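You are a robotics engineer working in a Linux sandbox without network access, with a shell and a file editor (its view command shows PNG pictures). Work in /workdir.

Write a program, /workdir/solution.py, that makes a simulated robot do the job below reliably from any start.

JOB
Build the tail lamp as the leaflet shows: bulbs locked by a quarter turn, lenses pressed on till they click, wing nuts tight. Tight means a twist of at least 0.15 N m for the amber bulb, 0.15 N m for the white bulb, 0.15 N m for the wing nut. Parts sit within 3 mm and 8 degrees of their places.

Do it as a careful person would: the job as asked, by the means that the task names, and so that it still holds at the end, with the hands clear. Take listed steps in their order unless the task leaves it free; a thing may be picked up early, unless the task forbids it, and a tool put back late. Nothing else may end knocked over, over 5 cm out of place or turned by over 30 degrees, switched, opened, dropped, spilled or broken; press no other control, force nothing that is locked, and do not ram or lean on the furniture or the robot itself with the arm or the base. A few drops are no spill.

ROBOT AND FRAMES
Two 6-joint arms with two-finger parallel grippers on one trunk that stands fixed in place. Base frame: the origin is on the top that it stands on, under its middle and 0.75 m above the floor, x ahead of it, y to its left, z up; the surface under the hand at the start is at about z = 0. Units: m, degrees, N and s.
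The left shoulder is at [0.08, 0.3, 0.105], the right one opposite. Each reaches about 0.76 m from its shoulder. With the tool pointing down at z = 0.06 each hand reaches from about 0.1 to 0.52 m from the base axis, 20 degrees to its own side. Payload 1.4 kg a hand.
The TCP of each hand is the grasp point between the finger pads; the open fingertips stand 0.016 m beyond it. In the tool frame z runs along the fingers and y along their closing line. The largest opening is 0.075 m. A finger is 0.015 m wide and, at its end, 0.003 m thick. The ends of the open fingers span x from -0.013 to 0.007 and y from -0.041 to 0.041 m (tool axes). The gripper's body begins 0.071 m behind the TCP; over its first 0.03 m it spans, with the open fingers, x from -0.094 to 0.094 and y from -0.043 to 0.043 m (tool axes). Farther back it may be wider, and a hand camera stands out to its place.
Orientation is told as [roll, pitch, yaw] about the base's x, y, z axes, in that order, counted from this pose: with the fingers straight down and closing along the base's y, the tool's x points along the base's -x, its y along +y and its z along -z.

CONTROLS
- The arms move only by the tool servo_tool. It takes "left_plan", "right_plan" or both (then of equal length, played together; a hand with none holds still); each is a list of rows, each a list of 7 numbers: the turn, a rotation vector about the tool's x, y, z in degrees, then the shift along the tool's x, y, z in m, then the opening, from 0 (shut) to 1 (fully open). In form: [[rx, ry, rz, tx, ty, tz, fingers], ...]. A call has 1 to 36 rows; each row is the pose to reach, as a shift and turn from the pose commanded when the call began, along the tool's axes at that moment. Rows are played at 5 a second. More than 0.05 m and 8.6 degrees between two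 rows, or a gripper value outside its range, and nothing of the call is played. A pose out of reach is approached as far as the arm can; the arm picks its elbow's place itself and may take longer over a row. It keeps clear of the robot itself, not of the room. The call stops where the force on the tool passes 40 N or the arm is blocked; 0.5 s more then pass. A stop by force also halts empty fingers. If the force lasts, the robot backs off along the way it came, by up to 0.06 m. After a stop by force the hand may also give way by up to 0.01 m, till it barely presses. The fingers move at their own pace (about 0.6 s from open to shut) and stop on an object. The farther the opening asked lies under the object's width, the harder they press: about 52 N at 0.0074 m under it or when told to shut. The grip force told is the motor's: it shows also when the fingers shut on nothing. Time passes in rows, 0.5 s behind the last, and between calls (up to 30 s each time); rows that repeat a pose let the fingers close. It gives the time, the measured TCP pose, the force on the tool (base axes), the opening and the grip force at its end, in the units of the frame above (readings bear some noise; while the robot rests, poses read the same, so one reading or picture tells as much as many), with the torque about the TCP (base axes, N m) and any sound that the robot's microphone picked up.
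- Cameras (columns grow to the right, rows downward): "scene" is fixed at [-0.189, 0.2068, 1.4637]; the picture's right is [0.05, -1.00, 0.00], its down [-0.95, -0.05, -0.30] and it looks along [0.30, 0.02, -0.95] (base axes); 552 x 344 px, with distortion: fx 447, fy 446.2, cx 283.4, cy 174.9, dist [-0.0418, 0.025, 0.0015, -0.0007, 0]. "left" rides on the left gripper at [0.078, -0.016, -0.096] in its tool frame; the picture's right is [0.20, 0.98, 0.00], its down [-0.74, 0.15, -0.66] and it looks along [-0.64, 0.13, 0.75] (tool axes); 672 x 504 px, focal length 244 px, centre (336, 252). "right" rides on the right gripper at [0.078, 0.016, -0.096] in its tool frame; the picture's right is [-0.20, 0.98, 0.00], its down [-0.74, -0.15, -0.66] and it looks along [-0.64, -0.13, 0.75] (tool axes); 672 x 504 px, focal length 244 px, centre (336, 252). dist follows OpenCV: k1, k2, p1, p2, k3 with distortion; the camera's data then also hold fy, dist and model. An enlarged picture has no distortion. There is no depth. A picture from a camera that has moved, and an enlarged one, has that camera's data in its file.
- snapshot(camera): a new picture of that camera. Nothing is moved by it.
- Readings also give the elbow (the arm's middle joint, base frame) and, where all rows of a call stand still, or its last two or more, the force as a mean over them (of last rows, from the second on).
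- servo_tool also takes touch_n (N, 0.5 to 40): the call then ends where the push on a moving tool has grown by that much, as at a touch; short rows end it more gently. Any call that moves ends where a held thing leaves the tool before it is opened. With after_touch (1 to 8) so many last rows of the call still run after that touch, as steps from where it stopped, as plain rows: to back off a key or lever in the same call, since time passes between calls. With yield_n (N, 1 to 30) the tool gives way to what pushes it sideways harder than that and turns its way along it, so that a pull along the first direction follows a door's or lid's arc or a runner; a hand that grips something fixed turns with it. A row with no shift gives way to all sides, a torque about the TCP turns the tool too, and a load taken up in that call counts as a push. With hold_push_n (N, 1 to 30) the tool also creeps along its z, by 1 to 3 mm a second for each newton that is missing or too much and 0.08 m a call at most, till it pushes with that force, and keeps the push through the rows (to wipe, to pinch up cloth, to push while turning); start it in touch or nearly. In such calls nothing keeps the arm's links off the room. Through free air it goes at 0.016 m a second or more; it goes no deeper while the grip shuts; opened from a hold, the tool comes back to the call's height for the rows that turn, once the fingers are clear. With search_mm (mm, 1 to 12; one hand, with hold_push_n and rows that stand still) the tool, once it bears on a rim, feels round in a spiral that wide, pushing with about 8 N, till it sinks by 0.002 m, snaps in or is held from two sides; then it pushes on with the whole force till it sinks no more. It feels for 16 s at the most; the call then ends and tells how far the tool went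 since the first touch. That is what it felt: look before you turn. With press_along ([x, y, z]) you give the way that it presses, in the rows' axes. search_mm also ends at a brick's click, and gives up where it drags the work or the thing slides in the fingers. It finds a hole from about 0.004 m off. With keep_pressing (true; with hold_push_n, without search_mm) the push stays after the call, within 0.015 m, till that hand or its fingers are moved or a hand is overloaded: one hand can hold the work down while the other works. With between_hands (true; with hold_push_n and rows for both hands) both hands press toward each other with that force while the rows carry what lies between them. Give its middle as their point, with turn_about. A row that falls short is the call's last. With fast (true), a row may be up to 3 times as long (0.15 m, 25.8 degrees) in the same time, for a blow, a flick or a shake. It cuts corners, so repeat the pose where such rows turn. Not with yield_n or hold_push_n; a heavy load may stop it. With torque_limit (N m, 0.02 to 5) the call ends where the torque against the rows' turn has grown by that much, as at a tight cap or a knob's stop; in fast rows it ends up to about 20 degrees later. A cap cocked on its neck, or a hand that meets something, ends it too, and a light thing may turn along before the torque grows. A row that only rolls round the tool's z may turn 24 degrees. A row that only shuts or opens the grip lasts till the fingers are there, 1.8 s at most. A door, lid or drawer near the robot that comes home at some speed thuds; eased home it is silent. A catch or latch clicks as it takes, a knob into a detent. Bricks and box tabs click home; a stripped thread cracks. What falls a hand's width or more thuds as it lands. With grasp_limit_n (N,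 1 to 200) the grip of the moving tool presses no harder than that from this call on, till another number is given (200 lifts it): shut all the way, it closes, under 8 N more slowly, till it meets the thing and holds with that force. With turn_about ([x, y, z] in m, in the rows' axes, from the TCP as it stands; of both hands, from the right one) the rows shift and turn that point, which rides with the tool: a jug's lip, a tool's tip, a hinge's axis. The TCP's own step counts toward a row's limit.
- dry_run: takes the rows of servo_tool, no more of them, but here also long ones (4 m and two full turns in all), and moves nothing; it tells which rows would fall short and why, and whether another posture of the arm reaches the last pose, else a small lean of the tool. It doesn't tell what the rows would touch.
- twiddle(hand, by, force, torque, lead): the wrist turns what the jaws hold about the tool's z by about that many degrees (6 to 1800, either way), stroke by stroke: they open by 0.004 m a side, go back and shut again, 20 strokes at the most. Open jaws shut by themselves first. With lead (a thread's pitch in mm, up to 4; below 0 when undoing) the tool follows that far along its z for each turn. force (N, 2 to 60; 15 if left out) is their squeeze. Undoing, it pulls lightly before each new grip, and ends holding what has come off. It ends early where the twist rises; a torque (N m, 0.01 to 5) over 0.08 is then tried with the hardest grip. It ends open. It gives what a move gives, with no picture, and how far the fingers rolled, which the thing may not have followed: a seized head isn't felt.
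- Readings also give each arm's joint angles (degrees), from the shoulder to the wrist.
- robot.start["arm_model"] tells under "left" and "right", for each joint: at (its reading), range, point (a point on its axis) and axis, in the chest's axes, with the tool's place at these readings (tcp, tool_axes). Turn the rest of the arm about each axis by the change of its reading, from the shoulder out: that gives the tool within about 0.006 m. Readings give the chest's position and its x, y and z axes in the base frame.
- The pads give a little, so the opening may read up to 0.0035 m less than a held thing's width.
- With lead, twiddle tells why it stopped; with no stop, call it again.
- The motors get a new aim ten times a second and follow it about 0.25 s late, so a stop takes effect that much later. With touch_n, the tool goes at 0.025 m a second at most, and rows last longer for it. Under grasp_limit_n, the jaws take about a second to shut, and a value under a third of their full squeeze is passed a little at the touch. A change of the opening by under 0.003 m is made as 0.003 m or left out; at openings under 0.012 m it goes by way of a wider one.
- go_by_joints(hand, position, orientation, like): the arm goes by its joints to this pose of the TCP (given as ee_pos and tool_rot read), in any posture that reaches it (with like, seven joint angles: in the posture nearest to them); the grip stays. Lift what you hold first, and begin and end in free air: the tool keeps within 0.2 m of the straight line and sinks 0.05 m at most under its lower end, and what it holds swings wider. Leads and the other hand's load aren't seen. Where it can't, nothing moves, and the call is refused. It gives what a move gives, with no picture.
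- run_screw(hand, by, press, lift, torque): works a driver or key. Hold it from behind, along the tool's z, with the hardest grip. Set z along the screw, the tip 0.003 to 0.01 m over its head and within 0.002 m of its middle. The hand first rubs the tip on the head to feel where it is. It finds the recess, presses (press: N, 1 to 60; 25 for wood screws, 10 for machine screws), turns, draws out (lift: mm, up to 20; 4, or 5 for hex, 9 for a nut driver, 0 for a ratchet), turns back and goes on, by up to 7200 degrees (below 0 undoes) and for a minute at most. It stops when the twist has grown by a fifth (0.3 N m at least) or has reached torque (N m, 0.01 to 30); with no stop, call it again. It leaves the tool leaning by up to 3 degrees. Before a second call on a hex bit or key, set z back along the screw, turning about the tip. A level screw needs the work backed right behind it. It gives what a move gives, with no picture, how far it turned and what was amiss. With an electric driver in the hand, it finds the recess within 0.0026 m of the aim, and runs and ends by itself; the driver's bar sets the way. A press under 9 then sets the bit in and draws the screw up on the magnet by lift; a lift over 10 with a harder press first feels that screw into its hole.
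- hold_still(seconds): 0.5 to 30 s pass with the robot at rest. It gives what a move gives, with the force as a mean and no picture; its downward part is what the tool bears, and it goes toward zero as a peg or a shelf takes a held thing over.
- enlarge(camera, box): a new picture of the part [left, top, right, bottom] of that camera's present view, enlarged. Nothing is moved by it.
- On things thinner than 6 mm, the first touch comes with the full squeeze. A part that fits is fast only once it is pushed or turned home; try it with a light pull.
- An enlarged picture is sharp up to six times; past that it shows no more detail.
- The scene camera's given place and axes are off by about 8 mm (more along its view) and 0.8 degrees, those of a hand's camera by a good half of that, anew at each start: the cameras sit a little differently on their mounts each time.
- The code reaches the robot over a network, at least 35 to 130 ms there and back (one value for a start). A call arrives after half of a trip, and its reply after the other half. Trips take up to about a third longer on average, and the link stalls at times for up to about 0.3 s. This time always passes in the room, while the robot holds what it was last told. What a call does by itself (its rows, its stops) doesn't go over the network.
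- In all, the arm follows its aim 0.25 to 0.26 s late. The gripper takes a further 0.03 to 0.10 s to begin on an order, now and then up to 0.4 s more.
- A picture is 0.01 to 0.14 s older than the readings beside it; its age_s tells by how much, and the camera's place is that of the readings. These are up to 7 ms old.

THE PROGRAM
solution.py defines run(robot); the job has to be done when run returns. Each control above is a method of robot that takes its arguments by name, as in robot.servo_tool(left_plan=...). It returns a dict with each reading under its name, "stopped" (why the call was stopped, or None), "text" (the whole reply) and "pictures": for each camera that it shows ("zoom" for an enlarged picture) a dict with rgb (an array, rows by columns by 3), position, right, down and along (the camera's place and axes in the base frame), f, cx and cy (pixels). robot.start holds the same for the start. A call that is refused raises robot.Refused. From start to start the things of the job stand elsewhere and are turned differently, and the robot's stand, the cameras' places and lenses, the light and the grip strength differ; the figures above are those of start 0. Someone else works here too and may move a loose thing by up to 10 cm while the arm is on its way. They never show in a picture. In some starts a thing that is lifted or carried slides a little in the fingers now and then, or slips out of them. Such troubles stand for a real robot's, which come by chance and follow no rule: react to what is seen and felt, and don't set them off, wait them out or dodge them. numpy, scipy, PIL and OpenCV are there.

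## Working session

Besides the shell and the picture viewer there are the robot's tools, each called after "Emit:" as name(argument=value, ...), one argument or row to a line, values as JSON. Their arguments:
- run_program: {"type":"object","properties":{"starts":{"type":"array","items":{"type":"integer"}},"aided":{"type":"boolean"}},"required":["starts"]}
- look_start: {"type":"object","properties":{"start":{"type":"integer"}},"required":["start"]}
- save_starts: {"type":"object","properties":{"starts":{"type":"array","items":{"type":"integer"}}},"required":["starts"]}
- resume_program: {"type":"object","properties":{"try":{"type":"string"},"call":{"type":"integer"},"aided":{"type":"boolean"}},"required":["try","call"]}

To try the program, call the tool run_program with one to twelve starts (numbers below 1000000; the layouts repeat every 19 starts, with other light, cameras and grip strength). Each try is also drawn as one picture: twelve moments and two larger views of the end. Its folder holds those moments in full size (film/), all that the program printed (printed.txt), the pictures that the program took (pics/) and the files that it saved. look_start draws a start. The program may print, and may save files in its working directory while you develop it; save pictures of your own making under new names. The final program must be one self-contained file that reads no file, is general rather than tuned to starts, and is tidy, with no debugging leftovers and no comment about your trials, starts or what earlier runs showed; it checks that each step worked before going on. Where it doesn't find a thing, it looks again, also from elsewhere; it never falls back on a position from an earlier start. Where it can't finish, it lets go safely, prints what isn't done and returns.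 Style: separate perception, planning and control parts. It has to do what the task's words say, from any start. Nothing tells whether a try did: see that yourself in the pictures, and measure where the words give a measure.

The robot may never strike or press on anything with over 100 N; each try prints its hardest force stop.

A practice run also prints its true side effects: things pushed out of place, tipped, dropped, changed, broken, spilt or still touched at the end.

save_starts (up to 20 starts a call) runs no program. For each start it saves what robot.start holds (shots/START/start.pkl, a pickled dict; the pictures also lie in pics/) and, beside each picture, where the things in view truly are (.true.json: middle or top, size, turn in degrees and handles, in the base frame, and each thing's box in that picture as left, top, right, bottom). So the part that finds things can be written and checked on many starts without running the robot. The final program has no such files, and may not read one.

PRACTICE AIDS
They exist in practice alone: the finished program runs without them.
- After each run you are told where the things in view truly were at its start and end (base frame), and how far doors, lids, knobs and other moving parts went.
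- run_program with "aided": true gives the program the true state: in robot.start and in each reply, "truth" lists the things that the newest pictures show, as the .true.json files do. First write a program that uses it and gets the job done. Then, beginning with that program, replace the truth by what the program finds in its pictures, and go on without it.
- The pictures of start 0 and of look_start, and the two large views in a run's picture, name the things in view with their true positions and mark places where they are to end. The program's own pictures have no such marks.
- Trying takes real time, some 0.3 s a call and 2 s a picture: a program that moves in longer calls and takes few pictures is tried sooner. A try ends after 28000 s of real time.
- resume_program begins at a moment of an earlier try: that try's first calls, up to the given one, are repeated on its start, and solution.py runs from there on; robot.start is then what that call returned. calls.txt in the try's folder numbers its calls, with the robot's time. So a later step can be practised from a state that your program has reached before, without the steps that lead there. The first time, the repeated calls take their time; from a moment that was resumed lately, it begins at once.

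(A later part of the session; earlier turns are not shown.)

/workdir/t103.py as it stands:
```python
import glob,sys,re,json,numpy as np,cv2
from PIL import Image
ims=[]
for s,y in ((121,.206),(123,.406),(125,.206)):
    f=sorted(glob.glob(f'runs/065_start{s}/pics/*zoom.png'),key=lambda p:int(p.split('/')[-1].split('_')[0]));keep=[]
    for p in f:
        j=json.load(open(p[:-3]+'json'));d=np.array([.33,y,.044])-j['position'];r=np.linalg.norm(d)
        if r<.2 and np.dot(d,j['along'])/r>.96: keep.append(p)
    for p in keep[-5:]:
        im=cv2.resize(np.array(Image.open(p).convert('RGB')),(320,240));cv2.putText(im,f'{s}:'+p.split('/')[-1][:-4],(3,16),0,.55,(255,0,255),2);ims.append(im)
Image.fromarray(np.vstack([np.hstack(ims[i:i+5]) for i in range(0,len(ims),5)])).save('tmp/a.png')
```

Emit:
run_program(
  starts=[129,130,131,133,134,135,136,198,137,139],
)

```text
start 129: the program ran to its end; ended at 2286 s after 1316 calls; force stops 0; side effects: none; picture: runs/066_start129/film.png
truly, at the start (base frame, m): lens seal middle [0.455, 0.195, 0.014], turned -90.0 degrees; reflector middle [0.452, 0.335, 0.007], turned -126.0 degrees; reflector middle [0.128, 0.043, 0.007], turned -119.0 degrees; reflector middle [0.208, 0.145, 0.007], turned -7.0 degrees; wire guard middle [0.432, -0.105, 0.032], turned -94.0 degrees; amber bulb middle [0.286, 0.46, 0.011], turned 123.0 degrees; white bulb middle [0.342, 0.406, 0.011], turned 46.0 degrees; white bulb middle [0.412, 0.483, 0.011], turned 104.0 degrees; amber lens middle [0.155, -0.246, 0.026], turned 81.0 degrees; red lens middle [0.266, -0.242, 0.026], turned 73.0 degrees; white lens middle [0.227, -0.145, 0.026], turned -103.0 degrees; wing nut middle [0.239, -0.014, 0.007], turned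 33.0 degrees; wing nut middle [0.175, -0.037, 0.007], turned 24.0 degrees; slider block middle [0.42, -0.445, 0.009], turned -90.0 degrees; slider block middle [0.36, -0.445, 0.009], turned -90.0 degrees; cross pin middle [0.281, -0.445, 0.015], turned -90.0 degrees
truly, at the end (base frame, m): lens seal middle [0.33, 0.08, 0.034], turned -90.0 degrees; wire guard middle [0.33, 0.079, 0.064], turned -90.0 degrees; amber lens middle [0.33, 0.142, 0.061], turned 180.0 degrees; red lens middle [0.33, 0.08, 0.061], turned -180.0 degrees; white lens middle [0.33, 0.018, 0.061], turned -90.0 degrees; wing nut middle [0.33, -0.046, 0.044], turned -109.0 degrees; wing nut middle [0.33, 0.206, 0.044], turned -131.0 degrees; rubber boot middle [0.28, -0.55, 0.025], turned -90.0 degrees; cross pin middle [0.281, -0.445, 0.015], turned -90.0 degrees; slider block middle [0.36, -0.445, 0.009], turned -90.0 degrees; boot band middle [0.4, -0.545, 0.005], turned -90.0 degrees; slider block middle [0.42, -0.445, 0.009], turned -90.0 degrees
Mishap at the reflector: the reflector is not where it was.
The tail lamp is built.

start 130: the program ran to its end; ended at 2003 s after 1234 calls; force stops 0; side effects: none; picture: runs/066_start130/film.png
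truly, at the start (base frame, m): lens seal middle [0.455, -0.005, 0.014], turned -90.0 degrees; reflector middle [0.326, 0.099, 0.007], turned -63.0 degrees; reflector middle [0.219, -0.048, 0.007], turned -99.0 degrees; reflector middle [0.146, -0.012, 0.007], turned 31.0 degrees; wire guard middle [0.464, -0.269, 0.032], turned -91.0 degrees; amber bulb middle [0.262, 0.221, 0.011], turned 96.0 degrees; white bulb middle [0.431, 0.292, 0.011], turned 30.0 degrees; white bulb middle [0.522, 0.195, 0.011], turned 18.0 degrees; amber lens middle [0.217, -0.477, 0.026], turned -94.0 degrees; red lens middle [0.387, -0.345, 0.026], turned -69.0 degrees; white lens middle [0.202, -0.322, 0.026], turned 1.0 degrees; wing nut middle [0.245, -0.265, 0.007], turned 178.0 degrees; wing nut middle [0.231, -0.14, 0.007], turned 124.0 degrees; tail lamp leaflet middle [0.603, -0.168, 0.133], turned -90.0 degrees; slider block middle [0.42, -0.645, 0.009], turned -90.0 degrees; slider block middle [0.36, -0.645, 0.009], turned -90.0 degrees
truly, at the end (base frame, m): wire guard middle [0.33, -0.119, 0.064], turned -90.0 degrees; amber lens middle [0.33, -0.058, 0.061], turned -90.0 degrees; red lens middle [0.33, -0.12, 0.061], turned 0.0 degrees; white lens middle [0.33, -0.182, 0.061], turned 0.0 degrees; wing nut middle [0.33, -0.246, 0.044], turned -84.0 degrees; cross pin middle [0.281, -0.645, 0.015], turned -90.0 degrees; slider block middle [0.36, -0.645, 0.009], turned -90.0 degrees; pressure plate middle [0.265, 0.745, 0.01], turned -90.0 degrees; rubber boot middle [0.28, -0.75, 0.025], turned -90.0 degrees; slider block middle [0.42, -0.645, 0.009], turned -90.0 degrees; boot band middle [0.4, -0.745, 0.005], turned -90.0 degrees
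Mishap at the wing nut: the wing nut is not where it was.
Mishap at the wing nut: the wing nut is not where it was.
The tail lamp is built.

start 131: the program ran to its end; ended at 1849 s after 1160 calls; force stops 0; side effects: none; picture: runs/066_start131/film.png
truly, at the start (base frame, m): lens seal middle [0.455, 0.095, 0.014], turned -90.0 degrees; reflector middle [0.127, -0.094, 0.007], turned -162.0 degrees; reflector middle [0.479, 0.256, 0.007], turned -113.0 degrees; reflector middle [0.141, -0.012, 0.007], turned 15.0 degrees; wire guard middle [0.435, -0.196, 0.032], turned -86.0 degrees; amber bulb middle [0.243, 0.372, 0.011], turned 152.0 degrees; white bulb middle [0.322, 0.373, 0.011], turned 46.0 degrees; white bulb middle [0.398, 0.233, 0.011], turned -179.0 degrees; amber lens middle [0.305, -0.319, 0.026], turned -134.0 degrees; red lens middle [0.317, -0.466, 0.026], turned -62.0 degrees; white lens middle [0.194, -0.177, 0.026], turned -82.0 degrees; wing nut middle [0.254, -0.049, 0.009], turned -77.0 degrees; wing nut middle [0.209, -0.054, 0.007], turned 27.0 degrees; slider block middle [0.42, -0.545, 0.009], turned -90.0 degrees; slider block middle [0.36, -0.545, 0.009], turned -90.0 degrees; cross pin middle [0.281, -0.545, 0.015], turned -90.0 degrees
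truly, at the end (base frame, m): wire guard middle [0.329, -0.02, 0.064], turned -90.0 degrees; amber lens middle [0.33, 0.042, 0.061], turned 0.0 degrees; red lens middle [0.33, -0.02, 0.061], turned 90.0 degrees; white lens middle [0.33, -0.082, 0.061], turned 0.0 degrees; wing nut middle [0.33, 0.106, 0.044], turned -133.0 degrees; wing nut middle [0.33, -0.146, 0.044], turned -83.0 degrees; cross pin middle [0.281, -0.545, 0.015], turned -90.0 degrees; rubber boot middle [0.28, -0.65, 0.025], turned -90.0 degrees; slider block middle [0.36, -0.545, 0.009], turned -90.0 degrees; slider block middle [0.42, -0.545, 0.009], turned -90.0 degrees; boot band middle [0.4, -0.645, 0.005], turned -90.0 degrees
Mishap at the wing nut: the wing nut is not where it was.
The tail lamp is built.

start 133: the program ran to its end; ended at 1782 s after 1102 calls; force stops 0; side effects: none; picture: runs/066_start133/film.png
truly, at the start (base frame, m): lens seal middle [0.455, 0.395, 0.014], turned -90.0 degrees; reflector middle [0.351, 0.49, 0.007], turned -100.0 degrees; reflector middle [0.21, 0.266, 0.007], turned 179.0 degrees; wire guard middle [0.451, 0.079, 0.032], turned -80.0 degrees; amber bulb middle [0.094, 0.636, 0.011], turned 148.0 degrees; white bulb middle [0.311, 0.694, 0.011], turned 123.0 degrees; white bulb middle [0.43, 0.61, 0.011], turned 125.0 degrees; amber lens middle [0.164, 0.014, 0.026], turned 111.0 degrees; red lens middle [0.268, -0.103, 0.026], turned -57.0 degrees; white lens middle [0.278, 0.065, 0.026], turned -52.0 degrees; wing nut middle [0.231, 0.211, 0.007], turned -154.0 degrees; wing nut middle [0.149, 0.177, 0.007], turned -26.0 degrees; slider block middle [0.42, -0.245, 0.009], turned -90.0 degrees; boot band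 middle [0.4, -0.345, 0.005], turned -90.0 degrees; slider block middle [0.36, -0.245, 0.009], turned -90.0 degrees; rubber boot middle [0.28, -0.35, 0.025], turned -90.0 degrees
truly, at the end (base frame, m): lens seal middle [0.33, 0.28, 0.034], turned -90.0 degrees; wire guard middle [0.329, 0.28, 0.064], turned -90.0 degrees; amber lens middle [0.33, 0.342, 0.061], turned -180.0 degrees; red lens middle [0.33, 0.28, 0.061], turned -90.0 degrees; white lens middle [0.33, 0.218, 0.061], turned -90.0 degrees; wing nut middle [0.33, 0.154, 0.044], turned -98.0 degrees; rubber boot middle [0.28, -0.35, 0.025], turned -90.0 degrees; striped drive cup middle [0.37, -0.695, 0.04], turned -90.0 degrees; boot band middle [0.4, -0.345, 0.005], turned -90.0 degrees; cross pin middle [0.281, -0.245, 0.015], turned -90.0 degrees; stub bearing middle [0.275, -0.79, 0.006], turned -90.0 degrees; slider block middle [0.36, -0.245, 0.009], turned -90.0 degrees; slider block middle [0.42, -0.245, 0.009], turned -90.0 degrees; drive shaft leaflet middle [0.619, -0.52, 0.133], turned -90.0 degrees
The tail lamp is built.

start 134: the program ran to its end; ended at 2061 s after 1296 calls; force stops 0; side effects: none; picture: runs/066_start134/film.png
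truly, at the start (base frame, m): lens seal middle [0.455, 0.095, 0.014], turned -90.0 degrees; reflector middle [0.107, -0.056, 0.007], turned -63.0 degrees; reflector middle [0.322, 0.381, 0.007], turned -118.0 degrees; reflector middle [0.207, 0.032, 0.007], turned 110.0 degrees; wire guard middle [0.421, -0.21, 0.032], turned -101.0 degrees; amber bulb middle [0.274, 0.275, 0.027], turned -90.0 degrees; white bulb middle [0.221, 0.199, 0.011], turned -161.0 degrees; white bulb middle [0.494, 0.259, 0.011], turned 89.0 degrees; amber lens middle [0.162, -0.299, 0.026], turned 66.0 degrees; red lens middle [0.433, -0.43, 0.026], turned 43.0 degrees; white lens middle [0.314, -0.313, 0.026], turned 123.0 degrees; wing nut middle [0.219, -0.086, 0.007], turned -176.0 degrees; wing nut middle [0.067, -0.141, 0.007], turned -7.0 degrees; slider block middle [0.42, -0.545, 0.009], turned -90.0 degrees; slider block middle [0.36, -0.545, 0.009], turned -90.0 degrees; tail lamp leaflet middle [0.599, -0.089, 0.133], turned -90.0 degrees
truly, at the end (base frame, m): lens seal middle [0.33, -0.02, 0.034], turned -90.0 degrees; wire guard middle [0.33, -0.019, 0.064], turned -90.0 degrees; amber lens middle [0.33, 0.042, 0.061], turned 90.0 degrees; red lens middle [0.33, -0.02, 0.061], turned -180.0 degrees; white lens middle [0.33, -0.082, 0.061], turned 180.0 degrees; wing nut middle [0.33, 0.106, 0.044], turned 73.0 degrees; wing nut middle [0.33, -0.146, 0.044], turned 109.0 degrees; cross pin middle [0.281, -0.545, 0.015], turned -90.0 degrees; rubber boot middle [0.28, -0.65, 0.025], turned -90.0 degrees; slider block middle [0.36, -0.545, 0.009], turned -90.0 degrees; slider block middle [0.42, -0.545, 0.009], turned -90.0 degrees; boot band middle [0.4, -0.645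, 0.005], turned -90.0 degrees; pressure plate middle [0.265, 0.845, 0.01], turned -90.0 degrees
Mishap at the amber lens: stopped in row 6 (right hand): the held thing left the tool; the commanded pose is now the measured one.
Mishap at the wing nut: the wing nut is not where it was.
The tail lamp is built.

start 135: the program ran to its end; ended at 1926 s after 1166 calls; force stops 0; side effects: none; picture: runs/066_start135/film.png
truly, at the start (base frame, m): lens seal middle [0.455, 0.095, 0.014], turned -90.0 degrees; reflector middle [0.472, 0.294, 0.007], turned -152.0 degrees; reflector middle [0.219, 0.032, 0.007], turned -160.0 degrees; reflector middle [0.382, 0.165, 0.007], turned 124.0 degrees; wire guard middle [0.344, -0.043, 0.032], turned 176.0 degrees; amber bulb middle [0.174, 0.108, 0.011], turned -84.0 degrees; white bulb middle [0.336, 0.311, 0.011], turned 62.0 degrees; white bulb middle [0.295, 0.225, 0.011], turned 157.0 degrees; amber lens middle [0.177, -0.285, 0.026], turned 30.0 degrees; red lens middle [0.414, -0.324, 0.026], turned 3.0 degrees; white lens middle [0.301, -0.213, 0.026], turned 164.0 degrees; wing nut middle [0.203, -0.115, 0.007], turned -90.0 degrees; wing nut middle [0.153, -0.144, 0.007], turned 166.0 degrees; slider block middle [0.42, -0.545, 0.009], turned -90.0 degrees; slider block middle [0.36, -0.545, 0.009], turned -90.0 degrees; tail lamp leaflet middle [0.61, -0.009, 0.133], turned -88.0 degrees
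truly, at the end (base frame, m): wire guard middle [0.33, -0.02, 0.064], turned 90.0 degrees; amber lens middle [0.33, 0.042, 0.061], turned 90.0 degrees; red lens middle [0.33, -0.02, 0.061], turned 90.0 degrees; white lens middle [0.33, -0.082, 0.061], turned -90.0 degrees; wing nut middle [0.33, -0.146, 0.044], turned -86.0 degrees; wing nut middle [0.33, 0.106, 0.044], turned -134.0 degrees; cross pin middle [0.281, -0.545, 0.015], turned -90.0 degrees; rubber boot middle [0.28, -0.65, 0.025], turned -90.0 degrees; slider block middle [0.36, -0.545, 0.009], turned -90.0 degrees; slider block middle [0.42, -0.545, 0.009], turned -90.0 degrees; boot band middle [0.4, -0.645, 0.005], turned -90.0 degrees; pressure plate middle [0.265, 0.845, 0.01], turned -90.0 degrees
The tail lamp is built.

start 136: the program ran to its end; ended at 1760 s after 1069 calls; force stops 0; side effects: none; picture: runs/066_start136/film.png
truly, at the start (base frame, m): lens seal middle [0.455, 0.195, 0.014], turned -90.0 degrees; reflector middle [0.219, 0.283, 0.007], turned -137.0 degrees; reflector middle [0.386, 0.279, 0.007], turned 99.0 degrees; reflector middle [0.129, 0.121, 0.007], turned 43.0 degrees; wire guard middle [0.451, -0.15, 0.032], turned -106.0 degrees; amber bulb middle [0.252, 0.2, 0.011], turned -54.0 degrees; white bulb middle [0.387, 0.466, 0.011], turned 152.0 degrees; white bulb middle [0.549, 0.4, 0.011], turned 8.0 degrees; amber lens middle [0.144, -0.147, 0.026], turned 53.0 degrees; red lens middle [0.304, -0.352, 0.026], turned -9.0 degrees; white lens middle [0.255, -0.115, 0.026], turned -152.0 degrees; wing nut middle [0.209, 0.096, 0.007], turned 154.0 degrees; wing nut middle [0.126, -0.029, 0.007], turned 169.0 degrees; slider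 block middle [0.42, -0.445, 0.009], turned -90.0 degrees; slider block middle [0.36, -0.445, 0.009], turned -90.0 degrees; cross pin middle [0.281, -0.445, 0.015], turned -90.0 degrees
truly, at the end (base frame, m): wire guard middle [0.33, 0.08, 0.064], turned 90.0 degrees; amber lens middle [0.33, 0.142, 0.061], turned 90.0 degrees; red lens middle [0.33, 0.08, 0.061], turned 90.0 degrees; white lens middle [0.33, 0.018, 0.061], turned 180.0 degrees; wing nut middle [0.33, 0.206, 0.044], turned -131.0 degrees; wing nut middle [0.33, -0.046, 0.044], turned -88.0 degrees; rubber boot middle [0.28, -0.55, 0.025], turned -90.0 degrees; cross pin middle [0.281, -0.445, 0.015], turned -90.0 degrees; slider block middle [0.36, -0.445, 0.009], turned -90.0 degrees; boot band middle [0.4, -0.545, 0.005], turned -90.0 degrees; slider block middle [0.42, -0.445, 0.009], turned -90.0 degrees
The tail lamp is built.

start 198: the program ran to its end; ended at 1982 s after 1238 calls; force stops 0; side effects: none; picture: runs/066_start198/film.png
truly, at the start (base frame, m): lens seal middle [0.455, 0.095, 0.014], turned -90.0 degrees; reflector middle [0.436, 0.363, 0.007], turned 153.0 degrees; reflector middle [0.214, 0.102, 0.007], turned -19.0 degrees; reflector middle [0.216, -0.015, 0.007], turned 85.0 degrees; wire guard middle [0.43, -0.166, 0.032], turned -86.0 degrees; amber bulb middle [0.125, 0.237, 0.011], turned 166.0 degrees; white bulb middle [0.288, 0.33, 0.011], turned 77.0 degrees; white bulb middle [0.37, 0.239, 0.011], turned 92.0 degrees; amber lens middle [0.213, -0.44, 0.026], turned 136.0 degrees; red lens middle [0.407, -0.361, 0.026], turned -158.0 degrees; white lens middle [0.319, -0.26, 0.026], turned -32.0 degrees; wing nut middle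 [0.157, -0.087, 0.007], turned -161.0 degrees; wing nut middle [0.238, -0.072, 0.007], turned 19.0 degrees; slider block middle [0.42, -0.545, 0.009], turned -90.0 degrees; slider block middle [0.36, -0.545, 0.009], turned -90.0 degrees; cross pin middle [0.281, -0.545, 0.015], turned -90.0 degrees
truly, at the end (base frame, m): wire guard middle [0.33, -0.019, 0.064], turned -90.0 degrees; amber lens middle [0.33, 0.042, 0.061], turned -90.0 degrees; red lens middle [0.33, -0.02, 0.061], turned -90.0 degrees; white lens middle [0.33, -0.082, 0.061], turned 90.0 degrees; wing nut middle [0.33, 0.106, 0.044], turned -135.0 degrees; wing nut middle [0.33, -0.146, 0.044], turned -83.0 degrees; cross pin middle [0.281, -0.545, 0.015], turned -90.0 degrees; rubber boot middle [0.28, -0.65, 0.025], turned -90.0 degrees; slider block middle [0.36, -0.545, 0.009], turned -90.0 degrees; slider block middle [0.42, -0.545, 0.009], turned -90.0 degrees; boot band middle [0.4, -0.645, 0.005], turned -90.0 degrees
Mishap at the amber bulb: the arm could not follow.
The tail lamp is built.

start 137: the program ran to its end; ended at 1938 s after 1214 calls; force stops 0; side effects: none; picture: runs/066_start137/film.png
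truly, at the start (base frame, m): lens seal middle [0.455, 0.195, 0.014], turned -90.0 degrees; reflector middle [0.376, 0.28, 0.007], turned 146.0 degrees; reflector middle [0.111, 0.023, 0.007], turned 127.0 degrees; reflector middle [0.169, 0.102, 0.007], turned 70.0 degrees; wire guard middle [0.445, -0.063, 0.032], turned -96.0 degrees; amber bulb middle [0.193, 0.227, 0.011], turned 152.0 degrees; white bulb middle [0.33, 0.375, 0.027], turned -90.0 degrees; white bulb middle [0.441, 0.396, 0.011], turned 93.0 degrees; amber lens middle [0.231, -0.156, 0.026], turned 92.0 degrees; red lens middle [0.44, -0.288, 0.026], turned -5.0 degrees; white lens middle [0.342, -0.177, 0.026], turned -115.0 degrees; wing nut middle [0.226, -0.054, 0.007], turned -28.0 degrees; wing nut middle [0.153, -0.153, 0.007], turned -46.0 degrees; slider block middle [0.42, -0.445, 0.009], turned -90.0 degrees; slider block middle [0.36, -0.445, 0.009], turned -90.0 degrees; cross pin middle [0.281, -0.445, 0.015], turned -90.0 degrees
truly, at the end (base frame, m): lens seal middle [0.329, 0.08, 0.034], turned -90.0 degrees; wire guard middle [0.33, 0.08, 0.064], turned -90.0 degrees; amber lens middle [0.33, 0.142, 0.061], turned -180.0 degrees; red lens middle [0.33, 0.08, 0.061], turned 90.0 degrees; white lens middle [0.33, 0.018, 0.061], turned -90.0 degrees; wing nut middle [0.33, -0.046, 0.044], turned 96.0 degrees; rubber boot middle [0.28, -0.55, 0.025], turned -90.0 degrees; cross pin middle [0.281, -0.445, 0.015], turned -90.0 degrees; slider block middle [0.36, -0.445, 0.009], turned -90.0 degrees; boot band middle [0.4, -0.545, 0.005], turned -90.0 degrees; slider block middle [0.42, -0.445, 0.009], turned -90.0 degrees
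Mishap at the wing nut: stopped in row 6 (left hand): the held thing left the tool; the commanded pose is now the measured one.
The tail lamp is built.

start 139: the program ran to its end; ended at 2057 s after 1226 calls; force stops 0; side effects: none; picture: runs/066_start139/film.png
truly, at the start (base frame, m): lens seal middle [0.279, 0.154, 0.014], turned -44.0 degrees; reflector middle [0.171, -0.069, 0.007], turned 170.0 degrees; reflector middle [0.205, 0.304, 0.007], turned 47.0 degrees; reflector middle [0.437, 0.021, 0.007], turned 30.0 degrees; wire guard middle [0.457, -0.113, 0.032], turned 133.0 degrees; amber bulb middle [0.136, -0.013, 0.011], turned -55.0 degrees; white bulb middle [0.081, 0.046, 0.011], turned -99.0 degrees; white bulb middle [0.218, 0.122, 0.011], turned 6.0 degrees; amber lens middle [0.414, -0.343, 0.026], turned 131.0 degrees; red lens middle [0.653, -0.192, 0.026], turned 149.0 degrees; white lens middle [0.445, -0.23, 0.026], turned -165.0 degrees; wing nut middle [0.291, -0.182, 0.007], turned -167.0 degrees; tail lamp leaflet middle [0.488, 0.177, 0.133], turned -45.0 degrees; slider block middle [0.675, -0.378, 0.009], turned -45.0 degrees; slider block middle [0.718, -0.336, 0.009], turned -45.0 degrees; boot band middle [0.774, -0.421, 0.005], turned -45.0 degrees
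truly, at the end (base frame, m): lens seal middle [0.283, -0.028, 0.034], turned 135.0 degrees; reflector middle [0.327, -0.072, 0.039], turned 1.0 degrees; reflector middle [0.283, -0.028, 0.039], turned 30.0 degrees; wire guard middle [0.282, -0.029, 0.064], turned 135.0 degrees; white bulb middle [0.327, -0.072, 0.057], turned 105.0 degrees; white bulb middle [0.283, -0.028, 0.057], turned 121.0 degrees; amber lens middle [0.239, 0.016, 0.061], turned -135.0 degrees; red lens middle [0.283, -0.028, 0.061], turned -136.0 degrees; white lens middle [0.327, -0.072, 0.061], turned 135.0 degrees; wing nut middle [0.194, 0.061, 0.044], turned 124.0 degrees; wing nut middle [0.372, -0.117, 0.044], turned -77.0 degrees
The tail lamp is built.
```

```bash
cd /workdir && sed -i 's/((121,.206),(123,.406),(125,.206))/((130,.006),(133,.406),(137,.206))/; s/065_start/066_start/' t103.py && python3 t103.py && cp solution.py solution_066.py && cmp solution.py runs/066_start134/solution.py && echo same; awk 'length>120' solution.py | wc -l; grep -n "^import\|^from" solution.py
```

```text
same
0
6:import copy
7:import heapq
8:import itertools
9:from dataclasses import dataclass, field
11:import cv2
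12:import numpy as np
13:from scipy.ndimage import distance_transform_edt
14:from scipy.spatial import ConvexHull
15:from scipy.spatial.transform import Rotation
```

View /workdir/tmp/a.png

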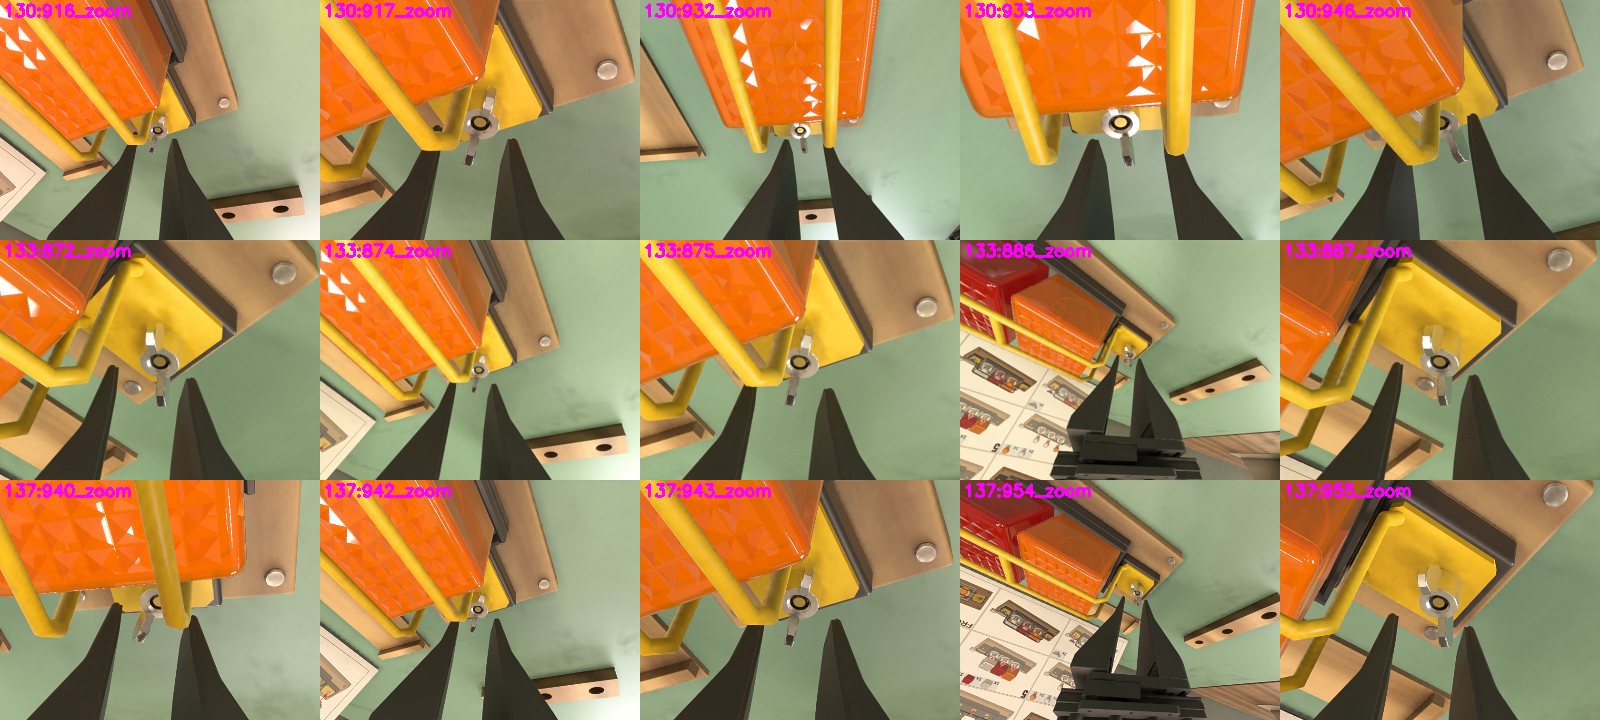

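View /workdir/runs/066_start134/film.png

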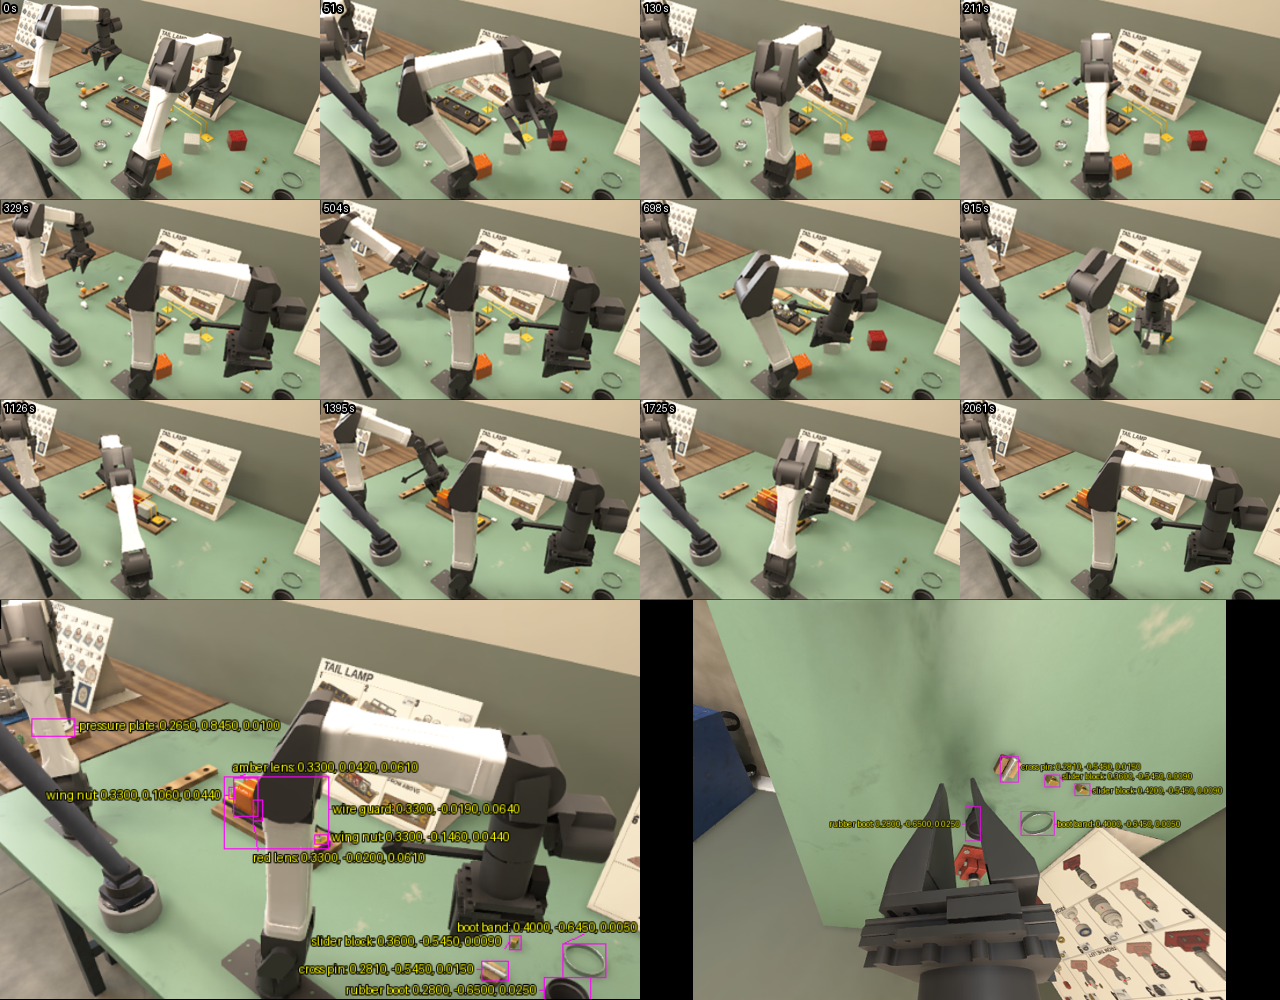

